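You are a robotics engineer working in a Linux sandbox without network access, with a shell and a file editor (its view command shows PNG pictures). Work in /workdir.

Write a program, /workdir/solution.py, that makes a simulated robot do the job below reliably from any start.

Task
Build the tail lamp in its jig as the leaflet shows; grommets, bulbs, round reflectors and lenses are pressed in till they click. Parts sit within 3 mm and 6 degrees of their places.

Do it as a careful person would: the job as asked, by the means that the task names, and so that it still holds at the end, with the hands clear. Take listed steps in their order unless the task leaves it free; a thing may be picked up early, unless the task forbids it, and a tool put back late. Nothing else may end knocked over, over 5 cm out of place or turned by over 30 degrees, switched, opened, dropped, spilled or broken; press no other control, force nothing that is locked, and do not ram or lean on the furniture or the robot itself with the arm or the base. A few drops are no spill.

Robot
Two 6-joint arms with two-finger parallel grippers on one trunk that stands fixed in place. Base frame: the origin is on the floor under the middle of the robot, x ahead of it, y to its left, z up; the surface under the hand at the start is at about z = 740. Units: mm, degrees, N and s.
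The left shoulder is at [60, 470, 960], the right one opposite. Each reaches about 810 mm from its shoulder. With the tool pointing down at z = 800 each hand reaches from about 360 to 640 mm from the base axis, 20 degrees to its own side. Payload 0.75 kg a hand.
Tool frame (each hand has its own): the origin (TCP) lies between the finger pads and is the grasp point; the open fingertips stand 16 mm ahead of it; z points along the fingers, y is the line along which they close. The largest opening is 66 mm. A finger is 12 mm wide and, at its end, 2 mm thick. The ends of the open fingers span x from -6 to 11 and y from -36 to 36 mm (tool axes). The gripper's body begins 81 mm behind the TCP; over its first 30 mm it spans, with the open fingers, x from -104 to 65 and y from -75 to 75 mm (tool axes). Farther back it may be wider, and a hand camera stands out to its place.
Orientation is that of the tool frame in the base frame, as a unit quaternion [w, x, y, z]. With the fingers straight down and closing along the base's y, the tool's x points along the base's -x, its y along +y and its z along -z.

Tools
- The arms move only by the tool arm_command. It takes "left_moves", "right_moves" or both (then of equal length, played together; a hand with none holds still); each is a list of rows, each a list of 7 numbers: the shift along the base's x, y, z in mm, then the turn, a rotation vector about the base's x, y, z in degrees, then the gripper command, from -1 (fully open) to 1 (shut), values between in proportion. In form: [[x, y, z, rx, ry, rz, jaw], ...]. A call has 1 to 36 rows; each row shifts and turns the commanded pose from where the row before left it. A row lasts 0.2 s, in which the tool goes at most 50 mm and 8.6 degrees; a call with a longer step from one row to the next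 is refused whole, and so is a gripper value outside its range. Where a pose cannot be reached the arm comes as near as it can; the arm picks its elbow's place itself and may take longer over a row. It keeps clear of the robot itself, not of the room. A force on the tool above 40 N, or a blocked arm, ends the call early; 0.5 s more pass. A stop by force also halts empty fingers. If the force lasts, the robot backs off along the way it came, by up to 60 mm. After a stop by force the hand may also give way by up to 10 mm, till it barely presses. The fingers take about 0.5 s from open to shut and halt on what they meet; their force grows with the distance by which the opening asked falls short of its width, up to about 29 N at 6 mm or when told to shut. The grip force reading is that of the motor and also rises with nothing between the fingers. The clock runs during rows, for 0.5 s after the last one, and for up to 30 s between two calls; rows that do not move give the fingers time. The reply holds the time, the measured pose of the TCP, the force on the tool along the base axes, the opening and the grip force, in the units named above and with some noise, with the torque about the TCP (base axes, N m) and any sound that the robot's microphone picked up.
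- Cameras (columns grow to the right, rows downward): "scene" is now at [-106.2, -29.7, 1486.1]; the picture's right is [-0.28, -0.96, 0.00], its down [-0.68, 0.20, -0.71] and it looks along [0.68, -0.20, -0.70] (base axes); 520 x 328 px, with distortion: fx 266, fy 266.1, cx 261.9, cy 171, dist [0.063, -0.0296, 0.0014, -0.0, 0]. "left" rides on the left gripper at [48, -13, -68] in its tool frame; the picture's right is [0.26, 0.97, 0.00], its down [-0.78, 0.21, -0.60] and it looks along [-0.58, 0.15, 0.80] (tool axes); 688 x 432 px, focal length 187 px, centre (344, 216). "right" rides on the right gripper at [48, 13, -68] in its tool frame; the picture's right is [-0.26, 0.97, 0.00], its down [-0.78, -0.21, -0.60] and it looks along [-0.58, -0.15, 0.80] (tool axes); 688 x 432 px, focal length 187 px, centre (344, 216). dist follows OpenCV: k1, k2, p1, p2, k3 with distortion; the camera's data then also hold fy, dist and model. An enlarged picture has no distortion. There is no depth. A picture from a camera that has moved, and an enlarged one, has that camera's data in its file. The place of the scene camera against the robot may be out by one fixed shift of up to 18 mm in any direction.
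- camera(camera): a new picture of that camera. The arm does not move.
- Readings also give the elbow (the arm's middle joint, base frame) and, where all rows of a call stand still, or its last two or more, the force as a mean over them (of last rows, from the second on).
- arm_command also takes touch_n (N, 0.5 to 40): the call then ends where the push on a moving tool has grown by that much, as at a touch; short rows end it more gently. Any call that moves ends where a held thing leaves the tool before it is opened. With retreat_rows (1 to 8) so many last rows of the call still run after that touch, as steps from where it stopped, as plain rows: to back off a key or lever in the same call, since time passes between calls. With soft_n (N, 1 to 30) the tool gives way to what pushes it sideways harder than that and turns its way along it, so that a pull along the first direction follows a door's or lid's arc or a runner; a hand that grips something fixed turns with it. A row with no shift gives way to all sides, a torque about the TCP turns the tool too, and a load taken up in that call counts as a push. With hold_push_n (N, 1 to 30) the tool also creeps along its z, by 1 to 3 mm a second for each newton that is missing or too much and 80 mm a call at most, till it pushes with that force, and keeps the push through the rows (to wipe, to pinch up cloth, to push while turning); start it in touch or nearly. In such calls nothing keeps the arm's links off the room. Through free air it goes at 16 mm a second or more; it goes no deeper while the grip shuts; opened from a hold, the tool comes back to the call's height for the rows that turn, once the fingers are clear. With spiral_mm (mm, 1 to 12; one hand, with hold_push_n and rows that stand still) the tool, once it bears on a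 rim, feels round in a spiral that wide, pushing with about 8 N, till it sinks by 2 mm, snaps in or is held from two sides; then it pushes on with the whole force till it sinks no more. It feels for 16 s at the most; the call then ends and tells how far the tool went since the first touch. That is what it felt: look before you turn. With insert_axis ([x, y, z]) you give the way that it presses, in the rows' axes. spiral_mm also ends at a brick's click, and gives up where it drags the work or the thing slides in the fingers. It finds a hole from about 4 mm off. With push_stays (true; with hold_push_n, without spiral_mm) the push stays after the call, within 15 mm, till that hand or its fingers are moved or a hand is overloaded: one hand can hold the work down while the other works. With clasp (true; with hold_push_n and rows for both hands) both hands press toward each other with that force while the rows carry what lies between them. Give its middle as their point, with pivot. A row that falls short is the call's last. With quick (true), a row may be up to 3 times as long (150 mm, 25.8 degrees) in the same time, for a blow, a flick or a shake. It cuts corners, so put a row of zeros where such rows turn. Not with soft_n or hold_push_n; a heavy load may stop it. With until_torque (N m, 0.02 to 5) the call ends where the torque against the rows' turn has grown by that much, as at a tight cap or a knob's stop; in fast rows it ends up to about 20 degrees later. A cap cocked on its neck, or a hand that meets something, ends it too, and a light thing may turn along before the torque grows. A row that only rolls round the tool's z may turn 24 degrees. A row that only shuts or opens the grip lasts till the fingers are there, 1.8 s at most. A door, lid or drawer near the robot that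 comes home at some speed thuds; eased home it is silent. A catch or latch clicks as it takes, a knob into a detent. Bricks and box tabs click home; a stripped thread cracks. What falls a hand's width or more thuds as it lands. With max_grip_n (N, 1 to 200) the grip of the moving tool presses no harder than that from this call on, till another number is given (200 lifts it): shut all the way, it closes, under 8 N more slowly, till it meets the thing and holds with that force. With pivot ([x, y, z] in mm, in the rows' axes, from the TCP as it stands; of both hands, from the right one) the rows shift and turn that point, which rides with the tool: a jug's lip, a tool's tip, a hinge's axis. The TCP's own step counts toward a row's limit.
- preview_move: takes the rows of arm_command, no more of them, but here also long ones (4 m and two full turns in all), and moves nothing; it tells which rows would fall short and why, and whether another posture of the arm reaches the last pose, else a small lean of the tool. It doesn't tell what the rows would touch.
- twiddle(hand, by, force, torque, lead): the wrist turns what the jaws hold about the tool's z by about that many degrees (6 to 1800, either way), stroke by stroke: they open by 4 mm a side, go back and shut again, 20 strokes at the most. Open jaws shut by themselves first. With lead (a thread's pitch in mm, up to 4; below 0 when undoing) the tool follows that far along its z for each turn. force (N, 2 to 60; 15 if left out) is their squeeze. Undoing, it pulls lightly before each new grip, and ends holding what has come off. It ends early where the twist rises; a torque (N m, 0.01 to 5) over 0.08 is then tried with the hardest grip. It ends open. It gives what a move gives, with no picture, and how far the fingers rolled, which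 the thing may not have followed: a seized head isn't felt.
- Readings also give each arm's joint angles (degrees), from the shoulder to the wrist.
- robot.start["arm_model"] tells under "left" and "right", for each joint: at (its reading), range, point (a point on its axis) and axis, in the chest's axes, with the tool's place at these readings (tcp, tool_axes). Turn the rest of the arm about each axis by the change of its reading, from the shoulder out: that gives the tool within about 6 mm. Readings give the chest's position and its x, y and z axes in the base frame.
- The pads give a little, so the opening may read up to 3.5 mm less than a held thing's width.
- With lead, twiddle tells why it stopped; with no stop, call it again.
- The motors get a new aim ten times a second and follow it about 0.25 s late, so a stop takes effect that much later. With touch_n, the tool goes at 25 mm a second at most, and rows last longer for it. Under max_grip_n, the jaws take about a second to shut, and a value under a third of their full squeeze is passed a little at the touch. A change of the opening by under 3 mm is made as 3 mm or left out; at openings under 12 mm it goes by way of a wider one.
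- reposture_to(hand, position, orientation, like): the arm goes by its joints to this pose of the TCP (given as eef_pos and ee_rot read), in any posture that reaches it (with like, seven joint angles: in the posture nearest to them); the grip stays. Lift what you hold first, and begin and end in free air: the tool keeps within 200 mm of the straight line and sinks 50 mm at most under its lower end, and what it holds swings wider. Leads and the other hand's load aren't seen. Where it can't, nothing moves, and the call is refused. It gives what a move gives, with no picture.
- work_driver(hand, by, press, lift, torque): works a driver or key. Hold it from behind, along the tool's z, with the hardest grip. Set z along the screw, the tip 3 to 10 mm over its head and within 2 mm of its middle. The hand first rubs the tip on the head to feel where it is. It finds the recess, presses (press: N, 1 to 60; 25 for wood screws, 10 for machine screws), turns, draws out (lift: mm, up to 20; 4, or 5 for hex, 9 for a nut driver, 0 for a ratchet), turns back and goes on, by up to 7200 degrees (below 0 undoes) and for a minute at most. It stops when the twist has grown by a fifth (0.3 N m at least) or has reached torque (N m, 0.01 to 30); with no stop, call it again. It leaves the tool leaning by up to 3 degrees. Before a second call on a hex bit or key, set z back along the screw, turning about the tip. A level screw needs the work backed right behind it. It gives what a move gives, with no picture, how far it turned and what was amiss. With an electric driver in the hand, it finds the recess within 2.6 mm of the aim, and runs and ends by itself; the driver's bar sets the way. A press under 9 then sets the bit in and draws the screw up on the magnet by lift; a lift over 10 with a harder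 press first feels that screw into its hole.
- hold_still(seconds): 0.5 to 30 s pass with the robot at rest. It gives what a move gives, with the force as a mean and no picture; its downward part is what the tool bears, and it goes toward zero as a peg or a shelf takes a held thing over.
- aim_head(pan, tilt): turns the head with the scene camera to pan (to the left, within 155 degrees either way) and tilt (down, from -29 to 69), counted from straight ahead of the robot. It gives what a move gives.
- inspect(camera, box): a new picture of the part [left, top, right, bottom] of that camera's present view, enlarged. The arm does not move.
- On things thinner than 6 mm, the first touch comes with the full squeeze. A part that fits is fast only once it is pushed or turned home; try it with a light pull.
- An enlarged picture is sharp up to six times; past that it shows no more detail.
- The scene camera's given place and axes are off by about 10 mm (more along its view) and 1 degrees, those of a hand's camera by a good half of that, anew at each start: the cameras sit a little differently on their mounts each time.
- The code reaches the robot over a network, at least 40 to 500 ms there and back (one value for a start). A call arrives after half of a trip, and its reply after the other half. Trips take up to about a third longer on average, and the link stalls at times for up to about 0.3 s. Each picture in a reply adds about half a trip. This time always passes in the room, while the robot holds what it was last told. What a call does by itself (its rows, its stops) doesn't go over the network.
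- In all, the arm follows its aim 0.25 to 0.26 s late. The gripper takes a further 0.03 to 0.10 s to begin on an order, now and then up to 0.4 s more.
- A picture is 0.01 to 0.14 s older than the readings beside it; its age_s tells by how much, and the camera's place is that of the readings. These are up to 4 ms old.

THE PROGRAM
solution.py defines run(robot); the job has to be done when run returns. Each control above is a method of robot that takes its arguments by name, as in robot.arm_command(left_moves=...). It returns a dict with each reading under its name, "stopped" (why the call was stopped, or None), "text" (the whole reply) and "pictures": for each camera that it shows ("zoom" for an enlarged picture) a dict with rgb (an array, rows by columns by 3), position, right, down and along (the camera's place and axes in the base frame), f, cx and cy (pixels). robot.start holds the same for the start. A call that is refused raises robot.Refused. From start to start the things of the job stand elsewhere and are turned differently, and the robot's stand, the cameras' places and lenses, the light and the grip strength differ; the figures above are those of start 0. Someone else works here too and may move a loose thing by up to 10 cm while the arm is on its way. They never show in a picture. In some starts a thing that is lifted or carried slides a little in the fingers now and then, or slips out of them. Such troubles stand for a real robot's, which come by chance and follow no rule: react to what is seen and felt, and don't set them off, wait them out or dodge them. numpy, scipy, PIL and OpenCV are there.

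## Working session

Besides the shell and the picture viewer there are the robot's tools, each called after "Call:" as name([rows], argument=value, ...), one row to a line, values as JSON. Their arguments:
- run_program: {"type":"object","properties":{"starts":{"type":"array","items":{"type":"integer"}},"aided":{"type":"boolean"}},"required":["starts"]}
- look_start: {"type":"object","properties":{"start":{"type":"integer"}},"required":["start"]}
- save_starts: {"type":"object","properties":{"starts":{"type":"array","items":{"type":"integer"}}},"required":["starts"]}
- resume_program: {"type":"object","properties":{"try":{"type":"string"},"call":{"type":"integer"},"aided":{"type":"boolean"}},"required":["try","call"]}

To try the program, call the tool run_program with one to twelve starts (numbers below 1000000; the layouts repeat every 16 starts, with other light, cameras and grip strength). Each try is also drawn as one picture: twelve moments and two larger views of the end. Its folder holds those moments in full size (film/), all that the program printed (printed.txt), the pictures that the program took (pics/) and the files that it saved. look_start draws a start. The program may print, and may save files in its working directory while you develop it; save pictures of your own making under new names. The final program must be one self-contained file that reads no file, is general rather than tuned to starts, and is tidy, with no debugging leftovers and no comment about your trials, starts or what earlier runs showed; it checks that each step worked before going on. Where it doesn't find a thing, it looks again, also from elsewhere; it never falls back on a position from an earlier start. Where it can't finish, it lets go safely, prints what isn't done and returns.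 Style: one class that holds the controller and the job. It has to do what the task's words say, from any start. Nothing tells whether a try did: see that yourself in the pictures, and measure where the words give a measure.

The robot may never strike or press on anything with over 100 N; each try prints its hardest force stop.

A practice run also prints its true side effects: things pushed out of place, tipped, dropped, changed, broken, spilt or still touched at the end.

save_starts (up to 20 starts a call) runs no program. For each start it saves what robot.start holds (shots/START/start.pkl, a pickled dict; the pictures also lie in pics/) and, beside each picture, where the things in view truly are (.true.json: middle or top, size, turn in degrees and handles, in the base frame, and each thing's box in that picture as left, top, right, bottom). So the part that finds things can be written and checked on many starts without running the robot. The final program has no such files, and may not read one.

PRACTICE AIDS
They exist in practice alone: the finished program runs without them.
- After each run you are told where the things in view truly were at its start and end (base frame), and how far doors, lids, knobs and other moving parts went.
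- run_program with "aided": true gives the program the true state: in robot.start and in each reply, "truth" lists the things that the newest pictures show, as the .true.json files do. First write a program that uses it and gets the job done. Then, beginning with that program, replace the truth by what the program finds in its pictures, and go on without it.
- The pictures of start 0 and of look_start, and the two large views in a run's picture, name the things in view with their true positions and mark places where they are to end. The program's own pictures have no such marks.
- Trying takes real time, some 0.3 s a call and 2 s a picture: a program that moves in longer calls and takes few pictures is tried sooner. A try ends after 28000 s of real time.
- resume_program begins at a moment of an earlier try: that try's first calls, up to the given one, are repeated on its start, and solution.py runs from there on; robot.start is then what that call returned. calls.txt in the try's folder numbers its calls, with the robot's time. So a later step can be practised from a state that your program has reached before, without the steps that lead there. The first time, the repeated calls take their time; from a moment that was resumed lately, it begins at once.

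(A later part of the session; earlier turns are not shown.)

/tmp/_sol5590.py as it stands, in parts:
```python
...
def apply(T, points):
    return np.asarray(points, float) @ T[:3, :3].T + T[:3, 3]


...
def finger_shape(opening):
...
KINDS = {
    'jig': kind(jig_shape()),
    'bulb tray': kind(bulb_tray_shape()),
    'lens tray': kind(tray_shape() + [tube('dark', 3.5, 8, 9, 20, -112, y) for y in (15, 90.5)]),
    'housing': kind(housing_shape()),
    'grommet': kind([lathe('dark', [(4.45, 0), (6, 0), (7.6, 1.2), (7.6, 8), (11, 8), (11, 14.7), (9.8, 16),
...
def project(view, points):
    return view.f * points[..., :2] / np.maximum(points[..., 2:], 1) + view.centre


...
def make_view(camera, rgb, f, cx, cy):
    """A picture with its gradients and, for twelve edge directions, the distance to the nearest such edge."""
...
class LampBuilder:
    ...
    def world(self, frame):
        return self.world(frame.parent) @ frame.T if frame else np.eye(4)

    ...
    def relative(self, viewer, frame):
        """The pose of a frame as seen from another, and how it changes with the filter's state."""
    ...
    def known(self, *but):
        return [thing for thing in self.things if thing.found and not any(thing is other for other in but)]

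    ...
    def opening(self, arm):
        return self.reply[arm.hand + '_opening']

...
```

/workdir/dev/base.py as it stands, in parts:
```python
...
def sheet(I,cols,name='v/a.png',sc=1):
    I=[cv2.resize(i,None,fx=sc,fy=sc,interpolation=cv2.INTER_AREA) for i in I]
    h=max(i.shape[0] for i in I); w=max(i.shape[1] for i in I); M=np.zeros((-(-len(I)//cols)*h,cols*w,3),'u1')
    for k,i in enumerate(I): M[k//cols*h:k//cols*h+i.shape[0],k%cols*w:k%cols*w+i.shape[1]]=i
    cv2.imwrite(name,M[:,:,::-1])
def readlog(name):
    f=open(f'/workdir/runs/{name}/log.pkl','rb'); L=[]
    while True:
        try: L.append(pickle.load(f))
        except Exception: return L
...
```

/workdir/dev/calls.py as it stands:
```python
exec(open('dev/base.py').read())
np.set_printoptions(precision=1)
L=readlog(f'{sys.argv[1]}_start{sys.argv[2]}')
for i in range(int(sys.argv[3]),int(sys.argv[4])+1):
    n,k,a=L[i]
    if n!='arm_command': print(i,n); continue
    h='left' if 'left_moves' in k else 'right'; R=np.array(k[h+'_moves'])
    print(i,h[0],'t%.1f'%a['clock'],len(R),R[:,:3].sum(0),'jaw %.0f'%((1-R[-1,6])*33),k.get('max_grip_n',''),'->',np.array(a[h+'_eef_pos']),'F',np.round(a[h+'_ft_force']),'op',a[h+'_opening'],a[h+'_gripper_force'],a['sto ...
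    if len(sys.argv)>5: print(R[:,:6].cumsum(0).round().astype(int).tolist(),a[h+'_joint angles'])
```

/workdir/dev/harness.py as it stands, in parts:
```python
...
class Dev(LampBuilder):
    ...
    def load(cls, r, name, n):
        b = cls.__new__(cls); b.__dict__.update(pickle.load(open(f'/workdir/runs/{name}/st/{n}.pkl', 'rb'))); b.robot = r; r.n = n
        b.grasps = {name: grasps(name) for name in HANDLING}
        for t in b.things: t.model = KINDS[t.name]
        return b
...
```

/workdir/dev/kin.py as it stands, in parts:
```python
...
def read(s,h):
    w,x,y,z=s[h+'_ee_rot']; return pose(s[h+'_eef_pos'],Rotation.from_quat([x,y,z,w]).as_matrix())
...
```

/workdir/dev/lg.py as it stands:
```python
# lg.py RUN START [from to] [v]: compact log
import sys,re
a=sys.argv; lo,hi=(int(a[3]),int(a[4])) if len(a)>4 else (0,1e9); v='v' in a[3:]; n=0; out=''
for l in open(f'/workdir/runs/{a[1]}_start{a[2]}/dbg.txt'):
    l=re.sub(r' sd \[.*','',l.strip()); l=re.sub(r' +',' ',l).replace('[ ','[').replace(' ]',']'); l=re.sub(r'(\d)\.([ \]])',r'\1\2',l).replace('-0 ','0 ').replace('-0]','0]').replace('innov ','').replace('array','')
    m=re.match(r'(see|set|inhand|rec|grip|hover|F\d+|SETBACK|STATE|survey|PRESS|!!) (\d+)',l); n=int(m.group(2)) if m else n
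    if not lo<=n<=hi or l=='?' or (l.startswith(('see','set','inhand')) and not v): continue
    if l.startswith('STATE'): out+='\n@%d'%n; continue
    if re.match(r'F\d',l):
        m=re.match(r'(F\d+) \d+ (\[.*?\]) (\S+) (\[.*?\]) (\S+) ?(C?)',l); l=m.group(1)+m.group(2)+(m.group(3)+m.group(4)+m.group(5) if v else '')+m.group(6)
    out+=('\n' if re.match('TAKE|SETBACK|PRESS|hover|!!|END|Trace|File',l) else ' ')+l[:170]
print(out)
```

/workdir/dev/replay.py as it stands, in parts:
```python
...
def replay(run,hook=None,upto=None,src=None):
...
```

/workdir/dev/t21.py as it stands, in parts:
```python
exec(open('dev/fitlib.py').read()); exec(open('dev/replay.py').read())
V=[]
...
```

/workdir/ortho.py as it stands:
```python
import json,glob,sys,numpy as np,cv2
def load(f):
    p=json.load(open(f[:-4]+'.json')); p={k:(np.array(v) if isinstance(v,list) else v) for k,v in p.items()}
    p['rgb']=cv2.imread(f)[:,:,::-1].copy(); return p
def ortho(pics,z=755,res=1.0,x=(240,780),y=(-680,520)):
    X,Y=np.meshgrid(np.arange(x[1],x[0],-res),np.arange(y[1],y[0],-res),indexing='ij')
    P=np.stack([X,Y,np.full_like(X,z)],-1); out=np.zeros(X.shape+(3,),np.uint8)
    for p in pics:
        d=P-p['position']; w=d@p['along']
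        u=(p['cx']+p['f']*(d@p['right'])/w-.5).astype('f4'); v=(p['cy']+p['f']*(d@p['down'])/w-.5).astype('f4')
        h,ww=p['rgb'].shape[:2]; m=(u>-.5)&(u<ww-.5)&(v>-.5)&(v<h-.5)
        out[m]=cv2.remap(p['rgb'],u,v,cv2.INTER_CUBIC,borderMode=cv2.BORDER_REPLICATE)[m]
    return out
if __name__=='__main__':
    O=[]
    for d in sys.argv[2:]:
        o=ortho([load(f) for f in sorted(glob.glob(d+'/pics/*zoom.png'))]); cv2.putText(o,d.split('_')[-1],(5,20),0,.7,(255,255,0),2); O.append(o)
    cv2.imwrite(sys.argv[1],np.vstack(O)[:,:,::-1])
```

View /tmp/m.png

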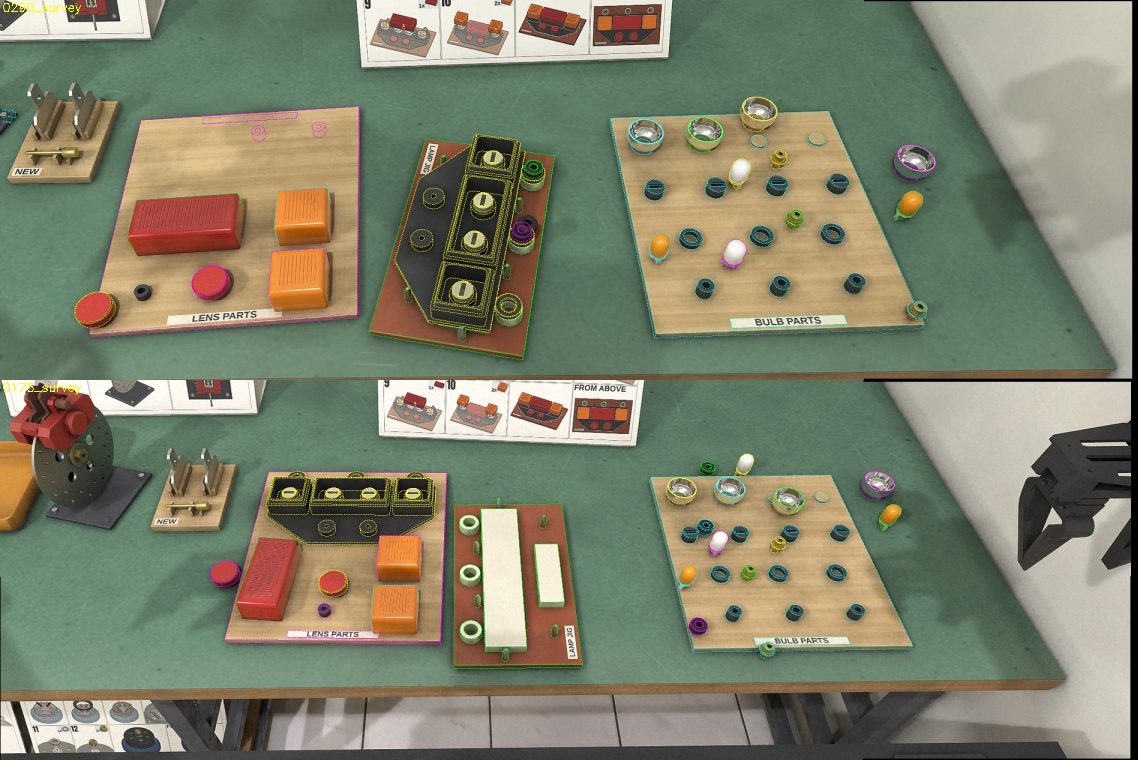

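```bash
cd /workdir && python3 dev/lg.py 023 2 940 1200 v | sed -E 's/ see [0-9]+ (housing|jig|lens tray) sc [0-9.]+ \[[^]]*\]//g; s/ set [0-9]+ [0-9] \[[^]]*\]//g' | cut -c1-1100; grep -n -i -E 'amber|lens' runs/019_start10/dbg.txt | head -20 | cut -c1-160
```

```text
 grip 945 57.4 33.1 see 948 red lens sc 0.66 [-1.4 -5.7 0.6 -8.6 -0.9 -0.1] see 948 red lens sc 0.65 [-1.7 -7.3 1.2 -12.8 1 0.6] inhand 948 [-1.6 -2.7 0.5 -7.7 -0.9 -0.1] see 951 red lens sc 0.69 [-0.2 -0.5 1 -0.4 1.3 0.4] see 951 red lens sc 0.80 [-0.1 -0.1 1.9 -1.2 1.7 0.2] inhand 951 [0.5 0.3 1.9 -1.1 1.6 0.2]
hover 954 [0.7 -0.5 10.7] F3[-1.5 0.8 4.3]0.6[0 -1 2]57.4 F5[-2 0.7 2.2]0.5[0 4 5]57.1 F8[-2 0.6 2]0.6[-1 4 10]57.1 F10[-1.1 0.8 0.5]0.7[5 -4 9]56.8 F14[-0.8 1 0]0.9[3 1 14]56.8 F18[-0.9 1 0]1.2[6 -2 18]56.8 F22[-1.1 1.1 -0.1]2.0[8 -6 21]56.8 F26[-1.7 1 -0.4]3.0[11 -12 27]57.1 see 964 red lens sc 0.67 [-2.4 -0.3 -0.3 0.6 4.1 0.2] see 964 red lens sc 0.75 [-2 0.6 1.2 1.5 4.1 -0.3] inhand 964 [-0.6 0.1 1.1 1.3 4.1 -0.3] see 968 red lens sc 0.75 [0.1 0.2 -1.2 0.8 -0.4 0.1] see 968 red lens sc 0.77 [4 -1.1 -3.8 -0.5 0.9 -0.2]
PRESS 968 [0.1 0.1 -1.2] 0.7 F4[400.5 -55.1 830.6]0.0[1 -2 12]24.1 F10[399.8 -54.1 830.6]0.0[1 0 9]23.4 F16[400 -53.5 830.3]0.0[5 -5 15]23.1 F22[399.8 -52.8 829.4]0.0[9 -12 21]22.4C DONE red lens tries 1 C t=1768 [0 0 0] e[1.6 -0.5 -0.4] yaw 177/177 tilt 0/0
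@978 EXAM amber lens [335 88 762] lean 3 cost 0.1 left see 980 amber lens sc 0.80 [-1.4 1 0.6 -1.7 -0.2 0.2] see 980 amber lens sc 0.80 [-1.7 0.9 0.3 -1.9 0.5 0.3] e[1.2 -1.6 -3.4] yaw 90/90 tilt 3/0
TAKE amber lens left cost 0.1 gtilt 7 slant 10 seat [-92 0] stop None see 982 amber lens sc 0.72 [1.3 -0.5 -0.8 -0.2 -2.3 0.1] see 982 amber lens sc 0.61 [1.2 -0.2 -0.5 0.4 -1 -0.2] grip 986 54.8 33.4 see 989 amber lens sc 0.72 [0.9 0 1.3 0.2 -2.2 -0.1] see 989 amber lens sc 0.72 [0.8 -1 1.6 -1.6 -0.9 0.4] inhand 989 [0.1 -0.1 1.1 0.1 -2.2 -0.1] see 991 amber lens sc 0.77 [0.3 0 1.3 0.3 0.9 0] see 991 amber lens sc 0.76 [0.3 0 1.4 0.3 0.9 0] inhand 991 [0.3 -0.2 0.9 0.1 0.9 0]
hover 994 [0 -0.8 11] F3[-0.4 0.8 3]0.2[1 -2 3]54.8 F5[0.2 0.1 -0.3]0.3[-1 5 2]54.8 F8[0.1 0.1 -2.1]0.3[3 -4 11]54.8 F10[0.1 0 -2.1]0.4[0 2 12]54.8 F14[0 0 -2.1]0.5[-1 6 14]54.8 F18[0 0 -2.2]0.6[2 1 18]54.8 F22[0 -0.1 -2.4]0.8[5 -5 24]54.8 F26[-0.1 0 -2.4]1.1[1 2 25]54.8 see 1004 amber lens sc 0.79 [-0.4 0 0.6 0 1.5 -0.1] see 1004 amber lens sc 0.79 [-0.3 0 0.7 0 1.6 -0.2] inhand 1004 [0 -0.1 0.4 0 1.5 -0.1] see 1008 amber lens sc 0.93 [0.3 0 -2.1 -0.1 0 0.1] see 1008 amber lens sc 0.93 [0.3 0 -2.1 -0.1 0 0.1]
PRESS 1008 [0.2 0 -1.9] 0.2 F4[308.2 -49.7 826.5]0.0[0 -1 12]23.8 F10[308.1 -49.6 826.5]0.0[1 -1 10]23.8 F16[308 -49.5 826.4]0.0[1 0 16]23.8 F22[307.9 -49.5 826.4]0.0[-1 4 23]23.8 F26[308 -49.5 826.3]0.0[5 -7 25]23.8 F30[308 -49.5 826.2]0.0[4 -3 31]23.8 F34[308.1 -49.5 826.1]0.0[3 -3 36]23.8 see 1021 amber lens sc 0.93 [0.2 0.3 -2.4 0.3 0.7 0.1] see 1021 amber lens sc 0.93 [0.2 0.2 -2.3 0.1 0.2 0.1]
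PRESS 1021 [0.1 0.2 -2.1] 0.5 F4[308 -48.9 826.4]0.0[-1 3 13]23.8 F10[308 -48.9 826.2]0.0[-2 6 13]23.8 F16[308 -48.9 826.3]0.0[4 -6 15]23.8 F22[308.1 -49 826.1]0.0[-1 8 23]23.8 F26[308 -48.9 826.1]0.0[4 -4 22]23.8 F30[308 -48.9 826]0.0[4 -2 26]23.8 F34[308.1 -48.9 825.9]0.0[4 -4 35]23.8 see 1033 amber lens sc 0.92 [0.2 -0.1 -2.4 -0.1 0.4 0.2] see 1033 amber lens sc 0.93 [0.2 0 -2.4 0.1 0.4 0.2] DONE amber lens tries 1 t=1854 [0 0 0] e[2 -0.4 -0.5] yaw 177/177 tilt 0/0
@1033 EXAM amber lens [423 90 759] lean 8 cost 4.6 left see 1035 amber lens sc 0.49 [-0.2 -0.7 0.3 -0.4 -0.4 0.2] see 1035 amber lens sc 0.79 [3 3.1 4.1 -5.7 -1.8 1.6] e[2.8 3.8 -5] yaw 93/90 tilt 4/0
TAKE amber lens right cost 3.8 gtilt 38 slant 41 seat [92 0] stop None see 1038 amber lens sc 0.64 [-2.6 0.6 0.7 -3.2 1.5 -2.5] see 1038 amber lens sc 0.63 [-2.7 0.9 0.8 -2.6 1.8 -2.4] grip 1044 54.8 32.7 see 1047 amber lens sc 0.64 [-1.8 -1.7 3.1 -1.4 0.1 -1.1] see 1047 amber lens sc 0.64 [-1.8 -1.7 3.1 -1.4 0.1 -1.1] inhand 1047 [-1.5 -1.2 2.9 -1.5 0.1 -1.1] see 1049 amber lens sc 0.52 [-0.2 -0.3 0.3 -0.7 0 0.1] see 1049 amber lens sc 0.53 [-0.1 -0.3 0.3 -0.7 -0.1 0] inhand 1049 [-0.1 0 0.3 -0.5 0 0]
hover 1052 [0.2 0.9 10] F3[-0.5 0 8.1]0.5[0 -1 9]54.8 F5[-0.3 0.3 8.4]1.2[-2 -5 7]54.8 F8[-2 0.5 7]2.3[1 -1 13]54.8
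hover 1057 [-0.6 -0.3 8.9] F3[-1.1 -0.1 4.8]0.9[0 -2 3]54.8 F5[0.1 -1.6 3]1.6[2 -1 6]54.8 F8[0.2 -1.2 1.4]2.1[6 2 12]54.8 F10[0.3 -1.3 1.4]2.2[6 1 12]54.8 F14[-0.1 -1 1.2]4.0[8 0 17]54.8 F18[-0.6 -0.9 0.9]5.5[8 -1 22]55.1 F22[-1.6 -0.3 0.6]7.1[11 2 26]55.4 F26[-3.1 -0.1 -0.7]8.9[13 4 29]55.8 see 1067 amber lens sc 0.56 [3 -1.8 1.6 -2.5 -3.5 1.9] see 1067 amber lens sc 0.72 [7 -0.9 2.3 -2.6 -4.6 3.9] inhand 1067 [5.2 -0.1 2.2 -2.5 -4.6 3.9] see 1071 amber lens sc 0.91 [1.5 -0.1 -2.3 -0.1 -0.4 0.2] see 1071 amber lens sc 0.91 [1.6 0 -2.3 -0.1 -0.3 0.2]
PRESS 1071 [0.7 -0.1 -1.6] 0.4 F4[493.3 -60 830.7]0.0[-1 -2 13]23.8 F10[493.4 -60.4 830.7]0.0[2 -1 13]23.4 F16[493.7 -61.7 830.7]0.0[7 2 21]22.4 F22[493.8 -62.3 830.9]0.0[11 2 26]22.1 F26[494.2 -62.9 830.7]0.0[15 6 32]21.8 F30[494.3 -63.5 830.8]0.0[17 6 36]21.4
!! 1082 stopped in row 3 (right hand): the force on the tool passed its limit at 44 N (the readings are from after the stop); the commanded pose is now the measured one N F34[493.7 -62 831.6]0.0[-2 0 2]23.4 see 1085 amber lens sc 0.93 [0.5 -0.3 -2.2 -0.1 -0.1 0] see 1085 amber lens sc 0.93 [0.5 -0.4 -2.2 -0.2 0 -0.1]
PRESS 1085 [0.2 -0.2 -1.8] 0.1 F4[493.2 -60.7 832.2]0.0[2 1 4]23.8 F10[490.3 -62.2 831.6]0.0[3 2 6]23.1 F16[490.2 -63.1 831.6]0.0[7 4 13]22.4 F22[490 -64 831.6]0.0[12 7 17]22.1 F26[490.4 -64.4 831.6]0.0[13 7 21]21.8 F30[490.6 -65.3 831.4]0.0[10 3 25]21.4 F34[490.6 -65.7 831.3]0.0[15 6 28]20.8 see 1100 amber lens sc 0.92 [0 -0.4 -2.3 -0.1 -0.1 -0.1] see 1100 amber lens sc 0.92 [0 -0.5 -2.4 -0.2 -0.2 -0.1] DONE amber lens tries 2 t=1967 [0 0 0] e[2.9 0.7 -0.3] yaw 177/177 tilt 0/0
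@1101
END cpu 251 rss 302
30:  see 238 lens tray sc 0.94 innov [-0.2  1.2 -0.7 -0.   0.3  0.3] sd [1.9 1.8 1.9 0.4 0.4 0.3]
80:PLAN amber lens 0.13121953900521727 left False
81:  see 300 lens tray sc 0.91 innov [ 1.2 -0.8  0.9 -0.2 -0.2 -0.2] sd [1.1 1.4 1.3 0.3 0.3 0.3]
82:  see 300 amber lens sc 0.81 innov [ 0.6 -0.2 -1.  -1.  -0.1 -0.4] sd [2.2 0.5 2.5 0.7 1.7 0.5]
83:amber lens est-true [ 1.9  2.7 -1.8] yaw 10.9/-170.0 tilt 1.6/0
85:  see 302 amber lens sc 0.83 innov [-0.4  0.6  0.2 -0.3 -1.  -0.2] sd [1.1 1.  0.9 0.4 0.6 0.6]
87:  see 310 amber lens sc 0.74 innov [ 0.6  0.5  1.9  1.1 -2.2  0.3] sd [1.6 2.1 0.9 3.1 2.9 3.1]
89:  see 314 amber lens sc 0.73 innov [-0.1 -0.1  0.2 -0.3  0.  -0. ] sd [0.9 0.3 0.4 0.7 2.  0.5]
101:  see 325 amber lens sc 0.72 innov [ 1.3  0.6  1.   1.6 -2.8 -0.3] sd [0.9 0.3 0.4 0.6 2.  0.5]
105:  see 329 amber lens sc 0.93 innov [-0.1 -0.4  0.3 -0.7  0.4 -0.4] sd [1.6 1.6 2.  4.  4.  3. ]
107:amber lens est-true [ 1.9  2.9 -1.8] yaw -0.1/180.0 tilt 0.3/0
109:PLAN red lens 1.088181427252768 left False
110:  see 331 lens tray sc 0.69 innov [ 0.4 -0.5  0.5 -0.  -0.1 -0.1] sd [1.1 1.1 0.9 0.3 0.3 0.3]
111:  see 331 red lens sc 0.72 innov [ 0.6  2.   1.3 -1.3 -0.7  0.6] sd [1.2 1.6 1.8 1.2 0.8 0.7]
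112:red lens est-true [ 1.3  2.5 -1.2] yaw 91.9/-89.0 tilt 1.3/0
114:  see 333 red lens sc 0.80 innov [-3.3 -1.4 -0.9 -0.6 -0.1 -0.3] sd [1.2 1.2 1.  0.6 0.4 0.6]
116:  see 342 red lens sc 0.65 innov [ 2.8 -1.2  2.3  1.4 -0.1  0.2] sd [1.6 2.1 0.9 3.1 2.8 3.1]
118:  see 345 red lens sc 0.63 innov [ 1.5  0.4  0.3 -0.8 -0.1 -0.3] sd [0.9 0.4 0.4 0.9 2.  0.5]
130:  see 356 red lens sc 0.68 innov [-1.2  0.  -0.3 -1.5  4.  -1.2] sd [0.9 0.3 0.4 0.8 2.  0.5]
134:  see 360 red lens sc 0.91 innov [-1.  -0.7  0.5 -1.8  1.1 -0.3] sd [1.7 1.7 2.1 4.1 4.  3. ]
```

```bash
cd /workdir && sed -n 89,107p runs/019_start10/dbg.txt | cut -c1-150; cat > /tmp/a.py <<'E'
exec(open('dev/base.py').read())
def picmap(run):
    L=readlog(run); pics=sorted(glob.glob(f'runs/{run}/pics/*.png'),key=lambda f:int(os.path.basename(f).split('_')[0])); need=sum(len(a['pictures']) for n,k,a in L[1:]); pics=pics[len(pics)-need:]
    return {i:pics.pop(0) for i,(n,k,a) in enumerate(L) if i and a['pictures']}
A=picmap('023_start2'); B=picmap('019_start10')
I=[cv2.imread(f)[:,:,::-1] for f in (A[980],A[1008],A[1035],A[1071],B[300],B[329])]
sheet(I,3,'/tmp/m.png',.75)
L=readlog('019_start10'); print([(i,a.get('heard')) for i,(n,k,a) in enumerate(L) if a.get('heard')])
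E
python3 /tmp/a.py; cat >> dev/base.py <<'E'
def picmap(run):
    L=readlog(run); pics=sorted(glob.glob(f'/workdir/runs/{run}/pics/*.png'),key=lambda f:int(os.path.basename(f).split('_')[0])); need=sum(len(a['pictures']) for n,k,a in L[1:]); pics=pics[len(pics)-need:]
    return {i:pics.pop(0) for i,(n,k,a) in enumerate(L) if i and a['pictures']}
E
```

```text
  see 314 amber lens sc 0.73 innov [-0.1 -0.1  0.2 -0.3  0.  -0. ] sd [0.9 0.3 0.4 0.7 2.  0.5]
  see 314 housing sc 0.61 innov [-0.   0.   0.2  0.   0.   0.1] sd [0.6 0.6 0.6 0.2 0.2 0.2]
   low 314 off [-0.5  0.7 13.4] ang 0.3 F [ 1. -1.  2.] op 54.7 
STATE 314 t=503
   hover 317 off [-0.5 -0.2 11.1] ang 0.2 F [-3.  8.  0.] op 54.7 
   p3 318 off [-0.6  0.9  1.5] ang 0.3 F [ 3. -3.  2.] op 54.7 
   p5 319 off [-0.2  0.4  0.7] ang 0.7 F [-3.  8.  6.] op 54.7 
   F8 320 off [-0.2  0.4  0.4] ang 0.7 F [ 0.  0. 14.] op 54.7 
   F12 321 off [-0.4  0.4  0.2] ang 1.0 F [ 0.  4. 16.] op 54.7 
   F16 322 off [-0.7  0.4  0.1] ang 1.9 F [ 2.  2. 20.] op 54.7 
   !! 323 None ['heard: snap']
   F20 323 off [-1.4  0.  -1.6] ang 2.5 F [ 5.  0. 22.] op 55.1 C
  see 325 amber lens sc 0.72 innov [ 1.3  0.6  1.   1.6 -2.8 -0.3] sd [0.9 0.3 0.4 0.6 2.  0.5]
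  see 325 housing sc 0.62 innov [-0.1 -0.3 -0.3 -0.3 -0.1 -0.1] sd [0.6 0.7 0.7 0.2 0.2 0.2]
   seen 325 off [ 0.3  0.5 -1.4] ang 1.0 F [ 2. -1. -0.] op 55.1 C
  see 329 housing sc 0.57 innov [-0.1 -0.4  0.2  0.1 -0.  -0. ] sd [0.6 0.6 0.6 0.2 0.2 0.2]
  see 329 amber lens sc 0.93 innov [-0.1 -0.4  0.3 -0.7  0.4 -0.4] sd [1.6 1.6 2.  4.  4.  3. ]
   end 329 off [-0.2  0.1 -0.4] ang 0.6 F [ 0. -1. -2.] op 61.9 C
amber lens est-true [ 1.9  2.9 -1.8] yaw -0.1/180.0 tilt 0.3/0Traceback (most recent call last):
  File "/tmp/a.py", line 6, in <module>
    I=[cv2.imread(f)[:,:,::-1] for f in (A[980],A[1008],A[1035],A[1071],B[300],B[329])]
                                                                        ~^^^^^
KeyError: 300
```

View /tmp/m.png

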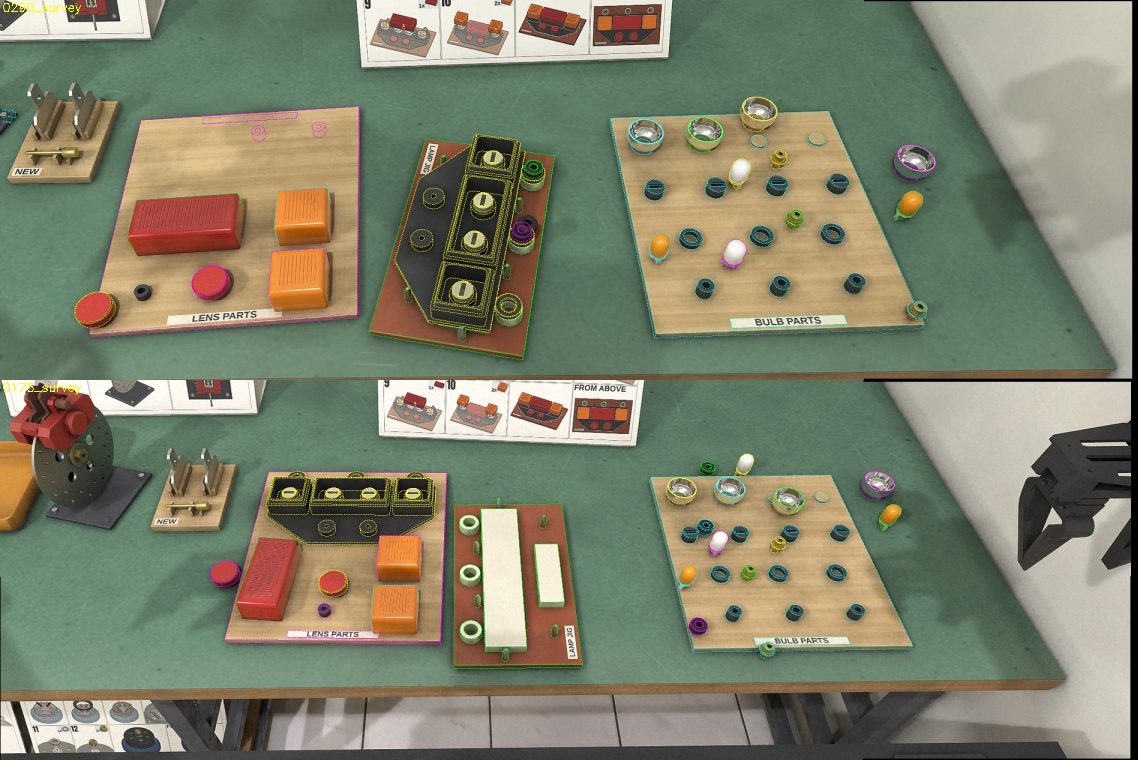

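```bash
cd /workdir && cat > /tmp/a.py <<'E'
exec(open('dev/base.py').read())
A=picmap('023_start2'); B=picmap('019_start10'); o=329-[i for i,(n,k,a) in enumerate(readlog('019_start10')) if a.get('heard')][-2]-6
I=[cv2.imread(f)[:,:,::-1] for f in (A[980],A[1008],A[1035],A[1071],B[300-o],B[329-o])]
sheet(I,3,'/tmp/m.png',.75)
L=readlog('023_start2'); print([(i,a.get('heard')) for i,(n,k,a) in enumerate(L) if a.get('heard')]); print(L[997][2]['text'][:900])
E
python3 /tmp/a.py; ls runs/023_start2 runs/023_start2/film
```

```text
[(215, 'snap'), (262, 'snap'), (434, 'snap'), (806, 'snap'), (829, 'snap'), (854, 'snap'), (880, 'snap'), (906, 'snap'), (932, 'snap'), (976, 'snap')]
clock: 1800.6
left_eef_pos: [306.8, -47.4, 816.5]
left_ee_rot: [0.061, 0.012, 0.998, -0.009]
left_ft_force: [3.0, -4.0, 11.4]
left_moment: [-0.17, 0.11, -0.16]
left_opening: 54.8
left_gripper_force: 33.2
left_joint angles: [66.5, 51.6, 0.0, 54.9, -6.2, 69.8, 67.1]
left_elbow: [168.1, 219.9, 1100.1]
right_eef_pos: [223.3, -480.5, 1078.7]
right_ee_rot: [-0.006, 0.043, 0.999, -0.009]
right_ft_force: [0.2, 0.4, 0.3]
right_moment: [-0.01, -0.04, 0.0]
right_opening: 26.1
right_gripper_force: 0.2
right_joint angles: [-2.4, -36.6, 0.0, 118.6, -1.1, 98.8, 2.3]
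right_elbow: [-71.0, -465.0, 1235.9]
left joints allow a turn about the tool's z of: [240.0, -100.0]
chest position: [-0.3, 0.0, 959.9]
chest axes: [[1.0, 0.0, 0.0001], [0.0, 1.0, 0.0], [-0.0001, 0.0, 1.0]]
head pan, tilt: [0.0, 52.0]
runs/023_start2:
calls.txt
dbg.txt
film
film.png
log.pkl
o
pics
printed.txt
solution.py
st

runs/023_start2/film:
00_0s.png
01_71s.png
02_128s.png
03_202s.png
04_324s.png
05_458s.png
06_698s.png
07_975s.png
08_1204s.png
09_1414s.png
10_1745s.png
11_1973s.png
```

View /tmp/m.png

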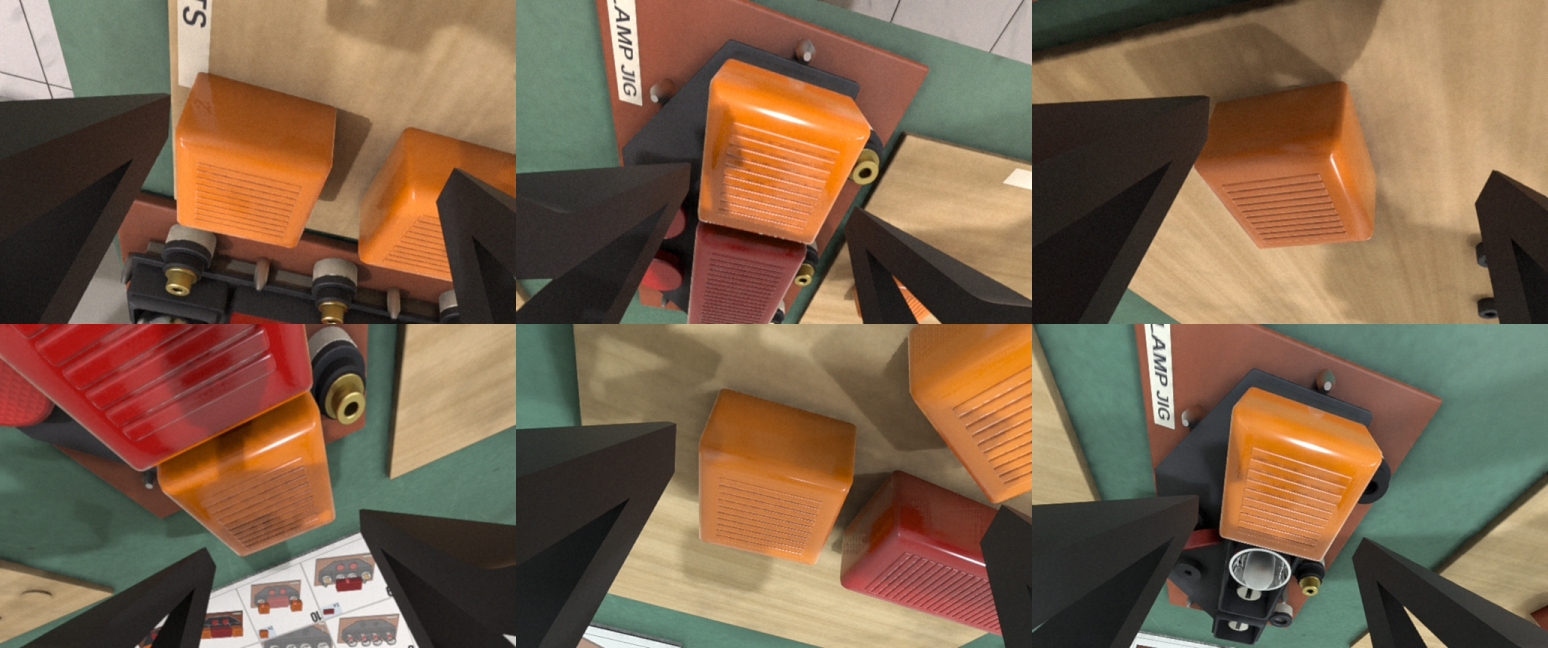

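```bash
cd /workdir
python3 dev/lg.py 023 2 60 175 v | sed -E 's/ see [0-9]+ (jig|lens tray) sc [0-9.]+ \[[^]]*\]//g' | cut -c1-900; python3 dev/calls.py 023 2 76 81; python3 - <<'E'
import pickle
for i in range(16):
    s=pickle.load(open(f'/workdir/shots/{i}/start.pkl','rb')); p=s['pictures']['scene']; print(i,p['rgb'].shape[:2],round(p['f']),round(p['cx']),round(p['cy']),round(s['pictures']['left']['f']),round(s['pictures']['right']['f']),end=' | ')
E
```

```text
 survey 70 missing []
@70 EXAM housing [592 201 763] lean 0 cost 0.9 left see 72 bulb tray sc 0.40 [0.6 0.4 0.3 0.2 0.1 0] see 72 housing sc 0.54 [0.1 -1.1 1.2 0 0.1 0.1] see 72 housing sc 0.54 [-0.1 -1 1.3 0.7 0.2 0.1] e[2.9 -1.4 0] yaw 94/94 tilt 0/0
TAKE housing left cost 0.9 gtilt 23 slant 22 seat [0 0] stop None see 74 housing sc 0.50 [-0.1 -0.2 -0.2 0 0.1 -0.1] see 74 housing sc 0.51 [-0.2 -0.2 0 0.1 0 0] set 77 3 [6 -3.4 16.5] set 81 4 [3.1 -1.5 9.9]
SETBACK 81 the fingers did not get round the housing survey 91 missing []
@91 EXAM housing [589 202 764] lean 0 cost 0.8 left see 93 bulb tray sc 0.47 [1.4 -0.3 0.3 -0.2 0.1 0.1] see 93 housing sc 0.54 [0.3 0.4 0.4 0.1 0.1 0] see 93 housing sc 0.55 [0.3 0.2 0.1 0.2 0.1 -0.2] e[0.4 -0.2 0.1] yaw 94/94 tilt 0/0
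TAKE housing left cost 0.8 gtilt 23 slant 22 seat [0 0] stop None see 95 housing sc 0.49 [0.2 0.2 0.2 0.1 0.1 0] see 95 housing sc 0.51 [-0.1 0.3 0.4 0.4 0.4 -0.1] set 98 3 [2.6 -0.8 9.2] set 102 4 [-0.5 -0.5 4.9]
SETBACK 102 the fingers did not get round the housing survey 112 missing []
@112 EXAM housing [589 202 764] lean 0 cost 0.8 left see 114 bulb tray sc 0.46 [1.8 -0.6 -0.1 -0.2 0.1 0.2] see 114 housing sc 0.53 [0.1 0.5 0.3 0.3 0 -0.2] see 114 housing sc 0.54 [0.1 0.5 0.1 0.7 0 -0.2] e[0.7 -0.3 0] yaw 94/94 tilt 0/0
TAKE housing left cost 0.8 gtilt 23 slant 22 seat [0 0] stop None see 116 housing sc 0.53 [-0.1 0.1 -0.2 0.3 0.1 0] see 116 housing sc 0.53 [-0.1 0.1 -0.1 0.2 0.1 0] set 119 3 [1 -1 3.3] set 122 3 [0.6 -0.1 1.3] grip 123 55.4 32.9 see 126 housing sc 0.58 [-1.1 0.4 1.1 0.4 0.1 0.1] see 126 housing sc 0.58 [-1.1 0.4 1 0.4 0.1 0.1] see 127 housing sc 0.34 [0.3 -0.1 0.1 -0.1 -0.1 0.1] inhand 127 [-1 0.3 1 0.4 0.1 0.1] set 129 2 [-1.4 0.3 -1.8] see 130 housing sc 0.57 [0 0 0 -0.1 0 0.1] see 130 housing sc 0.57 [0 0 0 0 0 0.1] see 131 housing sc 0.31 [0.1 -0.3 0.4 0 0.1 0.1] inhand 131 [0 0 0 0 0 0.1] set 132 1 [-0.4 -0.8 -0.3]
hover 132 [-0.4 -0.8 12.7] F3[-2 -0.4 7]0.9[1 -2 3]55.4 F5[-1.9 -0.4 7]0.8[-2 3 4]55.4 F8[-1.9 -0.4 6.6]1.1[4 -3 10]55.4 F10[-1.9 -0.4 6.6]1.4[6 -6 13]55.4 see 138 housing sc 0.57 [1.2 -0.1 -2.7 0 -0.3 0] see 138 housing sc 0.59 [1.2 0 -3 0 -0.2 0.1] see 139 housing sc 0.36 [-0.3 -0.2 0.3 -0.2 -0.2 0] inhand 139 [0.6 -0.1 -1.9 0 -0.4 0.1] see 143 housing sc 0.54 [-0.5 -0.1 2.1 -0.5 1 0.5] see 143 housing sc 0.55 [-0.6 -0.1 2.1 -0.4 1.1 0.5]
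SETBACK 143 the housing is not home survey 153 missing []
@153 EXAM housing [397 -65 779] lean 1 cost 0.0 right see 155 bulb tray sc 0.48 [0.6 0.1 1.8 -0.3 0 0] see 155 housing sc 0.50 [-0.3 0.2 0.4 0.2 -0.2 0.4] see 155 housing sc 0.51 [0 -0.1 0.1 0.2 -0.3 0.2] e[1.2 -0.7 0.1] yaw 178/178 tilt 1/1
TAKE housing right cost 0.0 gtilt 7 slant 7 seat [0 0] stop None see 157 housing sc 0.50 [0 0.1 1 0.4 0.1 0] see 157 housing sc 0.50 [0 0 0.6 0.2 0 0] set 158 1 [1.1 1.6 -0.5] set 160 2 [0.2 0.5 0.3] grip 161 55.4 33.3 see 164 housing sc 0.56 [0.1 0 1.4 0 -0.2 -0.2] see 164 housing sc 0.56 [0.1 0 1.4 0 -0.2 -0.2] see 165 housing sc 0.43 [0.1 0 -0.1 0.3 0.2 0.1] inhand 165 [0.1 0 1.3 0 -0.1 -0.2] set 166 1 [-0.8 -0.2 -2.3] see 167 housing sc 0.57 [0 0 0.2 -0.1 -0.2 0] see 167 housing sc 0.57 [0 0 0.2 0 -0.2 0] see 168 housing sc 0.43 [-0.4 -0.2 -0.2 -0.1 0.1 0.2] inhand 168 [0 0 0 -0.1 -0.2 0.1] set 170 2 [-0.6 0.7 0]
hover 170 [-0.6 0.7 13] F3[-1.1 -1.2 4.7]1.0[0 -1 3]55.4 F5[-0.1 -0.3 1.2]0.7[0 -3 6]55.4 F8[0 -0.4 1]0.7[2 -1 14]55.4 F10[0 -0.4 1.1]0.8[-3 -6 13]55.4
76 l t186.2 4 [-1.5  0.4 -1.1] jaw 65  -> [606.6 201.1 821.9] F [ 1. -1.  2.] op 66.0 0.1  
77 l t187.8 4 [ 0.  -0.3 -0.7] jaw 65  -> [605.9 201.9 819.4] F [-3.  0.  1.] op 66.0 0.0  
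78 l t189.9 6 [ -0.1  -1.2 -23.8] jaw 65  -> [603.2 202.3 791.8] F [-8.  2.  1.] op 66.0 0.0  
79 l t191.3 3 [-0.6  1.6 -1.7] jaw 65  -> [603.4 202.7 791.7] F [-2. -0.  2.] op 66.0 0.2  
80 l t192.8 3 [-0.6 -0.1 -0.8] jaw 65  -> [604.5 202.7 791. ] F [ 2. -1.  0.] op 66.0 0.1  
81 l t194.2 3 [-0.5  0.2 -0.5] jaw 65  -> [603.2 203.6 789. ] F [ 3. -2. -0.] op 66.0 0.1  
0 (328, 520) 266 262 171 187 187 | 1 (328, 520) 242 262 171 187 187 | 2 (328, 520) 243 262 171 187 187 | 3 (328, 520) 255 262 171 187 187 | 4 (328, 520) 278 262 171 187 187 | 5 (328, 520) 242 262 171 187 187 | 6 (328, 520) 258 262 171 187 187 | 7 (328, 520) 260 262 171 187 187 | 8 (328, 520) 275 262 171 187 187 | 9 (328, 520) 220 262 171 187 187 | 10 (328, 520) 237 262 171 187 187 | 11 (328, 520) 212 262 171 187 187 | 12 (328, 520) 279 262 171 187 187 | 13 (328, 520) 223 262 171 187 187 | 14 (328, 520) 223 262 171 187 187 | 15 (328, 520) 243 262 171 187 187 | 
```

```bash
cd /workdir && grep -h '^!!' runs/02*/dbg.txt | cut -c1-260 | sed -E 's/^!! [0-9]+ //' | sort | uniq -c | sort -rn | head -12; python3 dev/lg.py 023 2 40 60 | cut -c1-300 | tail -6; python3 dev/calls.py 023 2 54 62 v | cut -c1-420
```

```text
      1 stopped in row 9 (right hand): the force on the tool passed its limit at 42 N (the readings are from after the stop); the commanded pose is now the measured one None
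      1 stopped in row 6 (right hand): the arm was blocked (forearm on something outside); the commanded pose is now the measured one None
      1 stopped in row 5 (right hand): the arm was blocked (hand on something outside); the commanded pose is now the measured one None
      1 stopped in row 4 (right hand): the force on the tool passed its limit at 41 N (the readings are from after the stop); the commanded pose is now the measured one None
      1 stopped in row 3 (right hand): the force on the tool passed its limit at 44 N (the readings are from after the stop); the commanded pose is now the measured one None
      1 stopped in row 16 (right hand): the force on the tool passed its limit at 60 N (the readings are from after the stop); the commanded pose is now the measured one None
      1 stopped in row 14 (left hand): the force on the tool passed its limit at 54 N (the readings are from after the stop); the commanded pose is now the measured one None
      1 stopped in row 1 (left hand): the held thing left the tool; the commanded pose is now the measured one None
      1 None thud, thud
 grip 41 51.8 33.2 F16[398.2 -67 756.4] F16[376.2 -49.7 757]
@47 EXAM housing [589 199 763] lean 0 cost 0.9 left e[2.3 -0.6 0] yaw 94/94 tilt 0/0
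TAKE housing left cost 0.8 gtilt 23 slant 22 seat [0 0] stop None grip 56 55.4 32.8
!! 58 stopped in row 1 (left hand): the held thing left the tool; the commanded pose is now the measured one None
SETBACK 58 the left arm was stopped: stopped in row 1 (left hand): the held thing left the tool; the commanded pose is now the measured one
54 l t141.8 4 [  0.1  -0.5 -23.8] jaw 65  -> [600.5 201.6 781.5] F [-5.  1.  1.] op 66.0 0.1  
[[-1, 0, -10, 0, 0, 0], [-1, 0, -17, 0, 0, 0], [0, 0, -24, 0, 0, 0], [0, 0, -24, 0, 0, 0]] [19.4, 57.3, 0.0, 53.8, 25.2, 60.7, -75.4]
55 l t143.0 2 [-3.7  1.6 -3.6] jaw 65  -> [598.6 202.3 779.9] F [-1. -0.  2.] op 66.0 0.0  
[[-4, 2, -4, 0, 1, 0], [-4, 2, -4, 0, 1, 0]] [19.3, 57.4, 0.0, 54.0, 25.3, 61.0, -75.4]
56 l t144.7 3 [0. 0. 0.] jaw 0 200 -> [598.4 202.4 779.8] F [-2. -1.  2.] op 55.4 32.8  
[[0, 0, 0, 0, 0, 0], [0, 0, 0, 0, 0, 0], [0, 0, 0, 0, 0, 0]] [19.3, 57.4, 0.0, 54.0, 25.3, 61.0, -75.4]
57 l t146.1 3 [ 3.9 -4.  47.5] jaw 0  -> [598.5 202.9 806.6] F [ 4. -1. -3.] op 56.8 0.2  
[[4, -4, 26, 0, -2, -1], [4, -4, 37, 0, -2, -1], [4, -4, 47, 0, -2, -1]] [19.3, 54.6, 0.0, 54.2, 24.6, 63.1, -74.4]
58 l t147.6 21 [-210.2 -252.7   -6.5] jaw 0  -> [598.3 203.6 814.7] F [-3.  0. -1.] op 0.0 24.2 stopped in row 1 (left hand): the held thing left the tool; the commanded pose is now the measured one 
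[[-1, 1, 28, 0, 0, 0], [-4, 1, 18, 0, 0, 0], [-14, -20, 16, 2, 3, 4], [-25, -38, 15, 4, 5, 9], [-36, -55, 14, 6, 7, 14], [-47, -73, 13, 8, 8, 18], [-59, -90, 13, 9, 9, 23], [-71, -106, 13, 11, 9, 29], [-83, -122, 13, 12, 10, 34], [-95, -138, 13, 13, 9, 39], [-108, -154, 13, 14, 9, 45], [-122, -170, 12, 14, 8, 50], [-135, -185, 12, 14, 7, 55], [-149, -200, 12, 14, 5, 61], [-164, -215, 12, 13, 3, 66], [-179, -230, 12, 
59 l t148.8 2 [ 7.  -2.8 20.7] jaw 0  -> [603.4 201.9 821.9] F [ 4. -1. -2.] op 0.0 23.6  
[[7, -3, 21, -1, -2, 0], [7, -3, 21, -1, -2, 0]] [19.3, 53.8, 0.0, 52.7, 24.2, 64.3, -74.0]
60 l t150.7 3 [0. 0. 0.] jaw 62 200 -> [604.  201.2 824.5] F [ 4. -2. -2.] op 62.0 0.1  
[[0, 0, 0, 0, 0, 0], [0, 0, 0, 0, 0, 0], [0, 0, 0, 0, 0, 0]] [19.3, 53.6, 0.0, 52.7, 24.3, 64.2, -74.0]
61 l t152.4 4 [ 6.1 -2.3 58. ] jaw 62  -> [611.2 197.9 877.7] F [ 1. -0. -3.] op 62.0 0.0  
[[8, -3, 29, -1, -2, 0], [7, -3, 39, -1, -2, 0], [7, -2, 48, -1, -2, 0], [6, -2, 58, -1, -2, 0]] [19.3, 50.8, 0.0, 48.0, 23.6, 69.3, -71.5]
62 l t158.2 24 [-411.3  421.3  171.1] jaw 62  -> [ 207.6  617.7 1077.3] F [2. 2. 2.] op 62.0 0.1  
[[0, 0, 32, 0, 0, 0], [1, -1, 64, 0, 0, 0], [1, -1, 96, 0, -1, 0], [0, -1, 101, -1, -1, -1], [5, 43, 104, 0, -1, 4], [5, 84, 103, 1, 0, 8], [0, 124, 101, 2, 1, 13], [-8, 163, 100, 3, 2, 17], [-21, 201, 99, 4, 3, 22], [-38, 236, 113, 5, 5, 26], [-58, 269, 126, 6, 6, 30], [-81, 300, 138, 7, 7, 35], [-107, 327, 148, 7, 8, 39], [-134, 352, 157, 8, 9, 44], [-164, 373, 165, 9, 10, 48], [-194, 391, 171, 9, 12, 53], [-226, 4
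```

```bash
cd /workdir && cat > dev/collect.py <<'E'
# collect.py RUN upto : replays and stores every hand-camera observe/recognise with its prior
exec(open('dev/base.py').read()); exec(open('dev/replay.py').read())
run=sys.argv[1]; OUT=[]
def hook(G):
    D=G['Dev']; G['overlay']=lambda *a,**k:0; D.save=lambda s:0; ob=D.observe; ad=D.adopt
    def rec(s,view,thing,kind):
        if view.camera is s.head: return None
        arm=[a for a in s.arms.values() if a.camera is view.camera][0]; T,H=s.relative(view.camera,thing); eye=inv(s.world(view.camera))
        d=dict(run=run,n=s.robot.n,kind=kind,name=thing.name,f=view.f,centre=view.centre,T=T,C=H@s.covariance@H.T,held=arm.held is thing,cam=arm.camera.T,eye=eye,opening=s.opening(arm),hand=arm.hand,others=[(t.name,eye@s.world(t)) for t in s.known(thing)],truth=s.robot.truth); OUT.append(d); return d
    def observe(s,view,thing,*a,**k):
        d=rec(s,view,thing,'obs'); r=ob(s,view,thing,*a,**k)
        if d: d['post']=s.relative(view.camera,thing)[0]
        return r
    def adopt(s,view,thing,fit):
        ad(s,view,thing,fit); d=rec(s,view,thing,'rec')
        if d: d['post']=d['T']
    D.observe=observe; D.adopt=adopt
replay(run,hook,int(sys.argv[2])); pickle.dump(OUT,open(f'/workdir/v/obs_{run}.pkl','wb')); print(run,len(OUT))
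E
(python3 dev/collect.py 023_start2 900 & (python3 dev/collect.py 023_start8 940; python3 dev/collect.py 023_start6 159; python3 dev/collect.py 023_start7 190); wait) 2>&1 | grep -v Trying | tail
```

```text
023_start8 238
023_start2 256
023_start6 55
023_start7 62
```

```bash
cd /workdir && cat >> dev/base.py <<'E'
def observations(runs,pick):
    for run in runs:
        P=picmap(run)
        for d in pickle.load(open(f'/workdir/v/obs_{run}.pkl','rb')):
            d=Record(**d)
            if pick(d):
                d.view=make_view(None,cv2.imread(P[d.n])[:,:,::-1].copy(),d.f,*(d.centre+.5)); d.fingers=[(finger_shape(d.opening),inv(d.cam))]; yield d
def crop(d,T,model,r=110,img=None):
    u,v=project(d.view,apply(T,model.centre)).astype(int); I=cv2.copyMakeBorder(d.view.rgb if img is None else img,r,r,r,r,0); return I[v:v+2*r,u:u+2*r].copy()
E
cat > /tmp/a.py <<'E'
exec(open('dev/base.py').read())
I=[];last=None
for d in observations(['023_start2','023_start6','023_start7','023_start8'],lambda d:d.name=='grommet' and d.held and np.sqrt(np.linalg.eigvalsh(d.C[3:5,3:5]).min())>1.5):
    im=crop(d,d.post,KINDS['grommet'],100); im=(255*(im/255*1.8).clip(0,1)**.8).astype('u1'); cv2.putText(im,'%s %d %.1f'%(d.run[-1],d.n,d.opening),(2,12),0,.45,(255,255,0)); I.append(im)
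sheet(I[:15],5,'/tmp/m.png',1.5)
E
python3 /tmp/a.py
```

```text
(no output)
```

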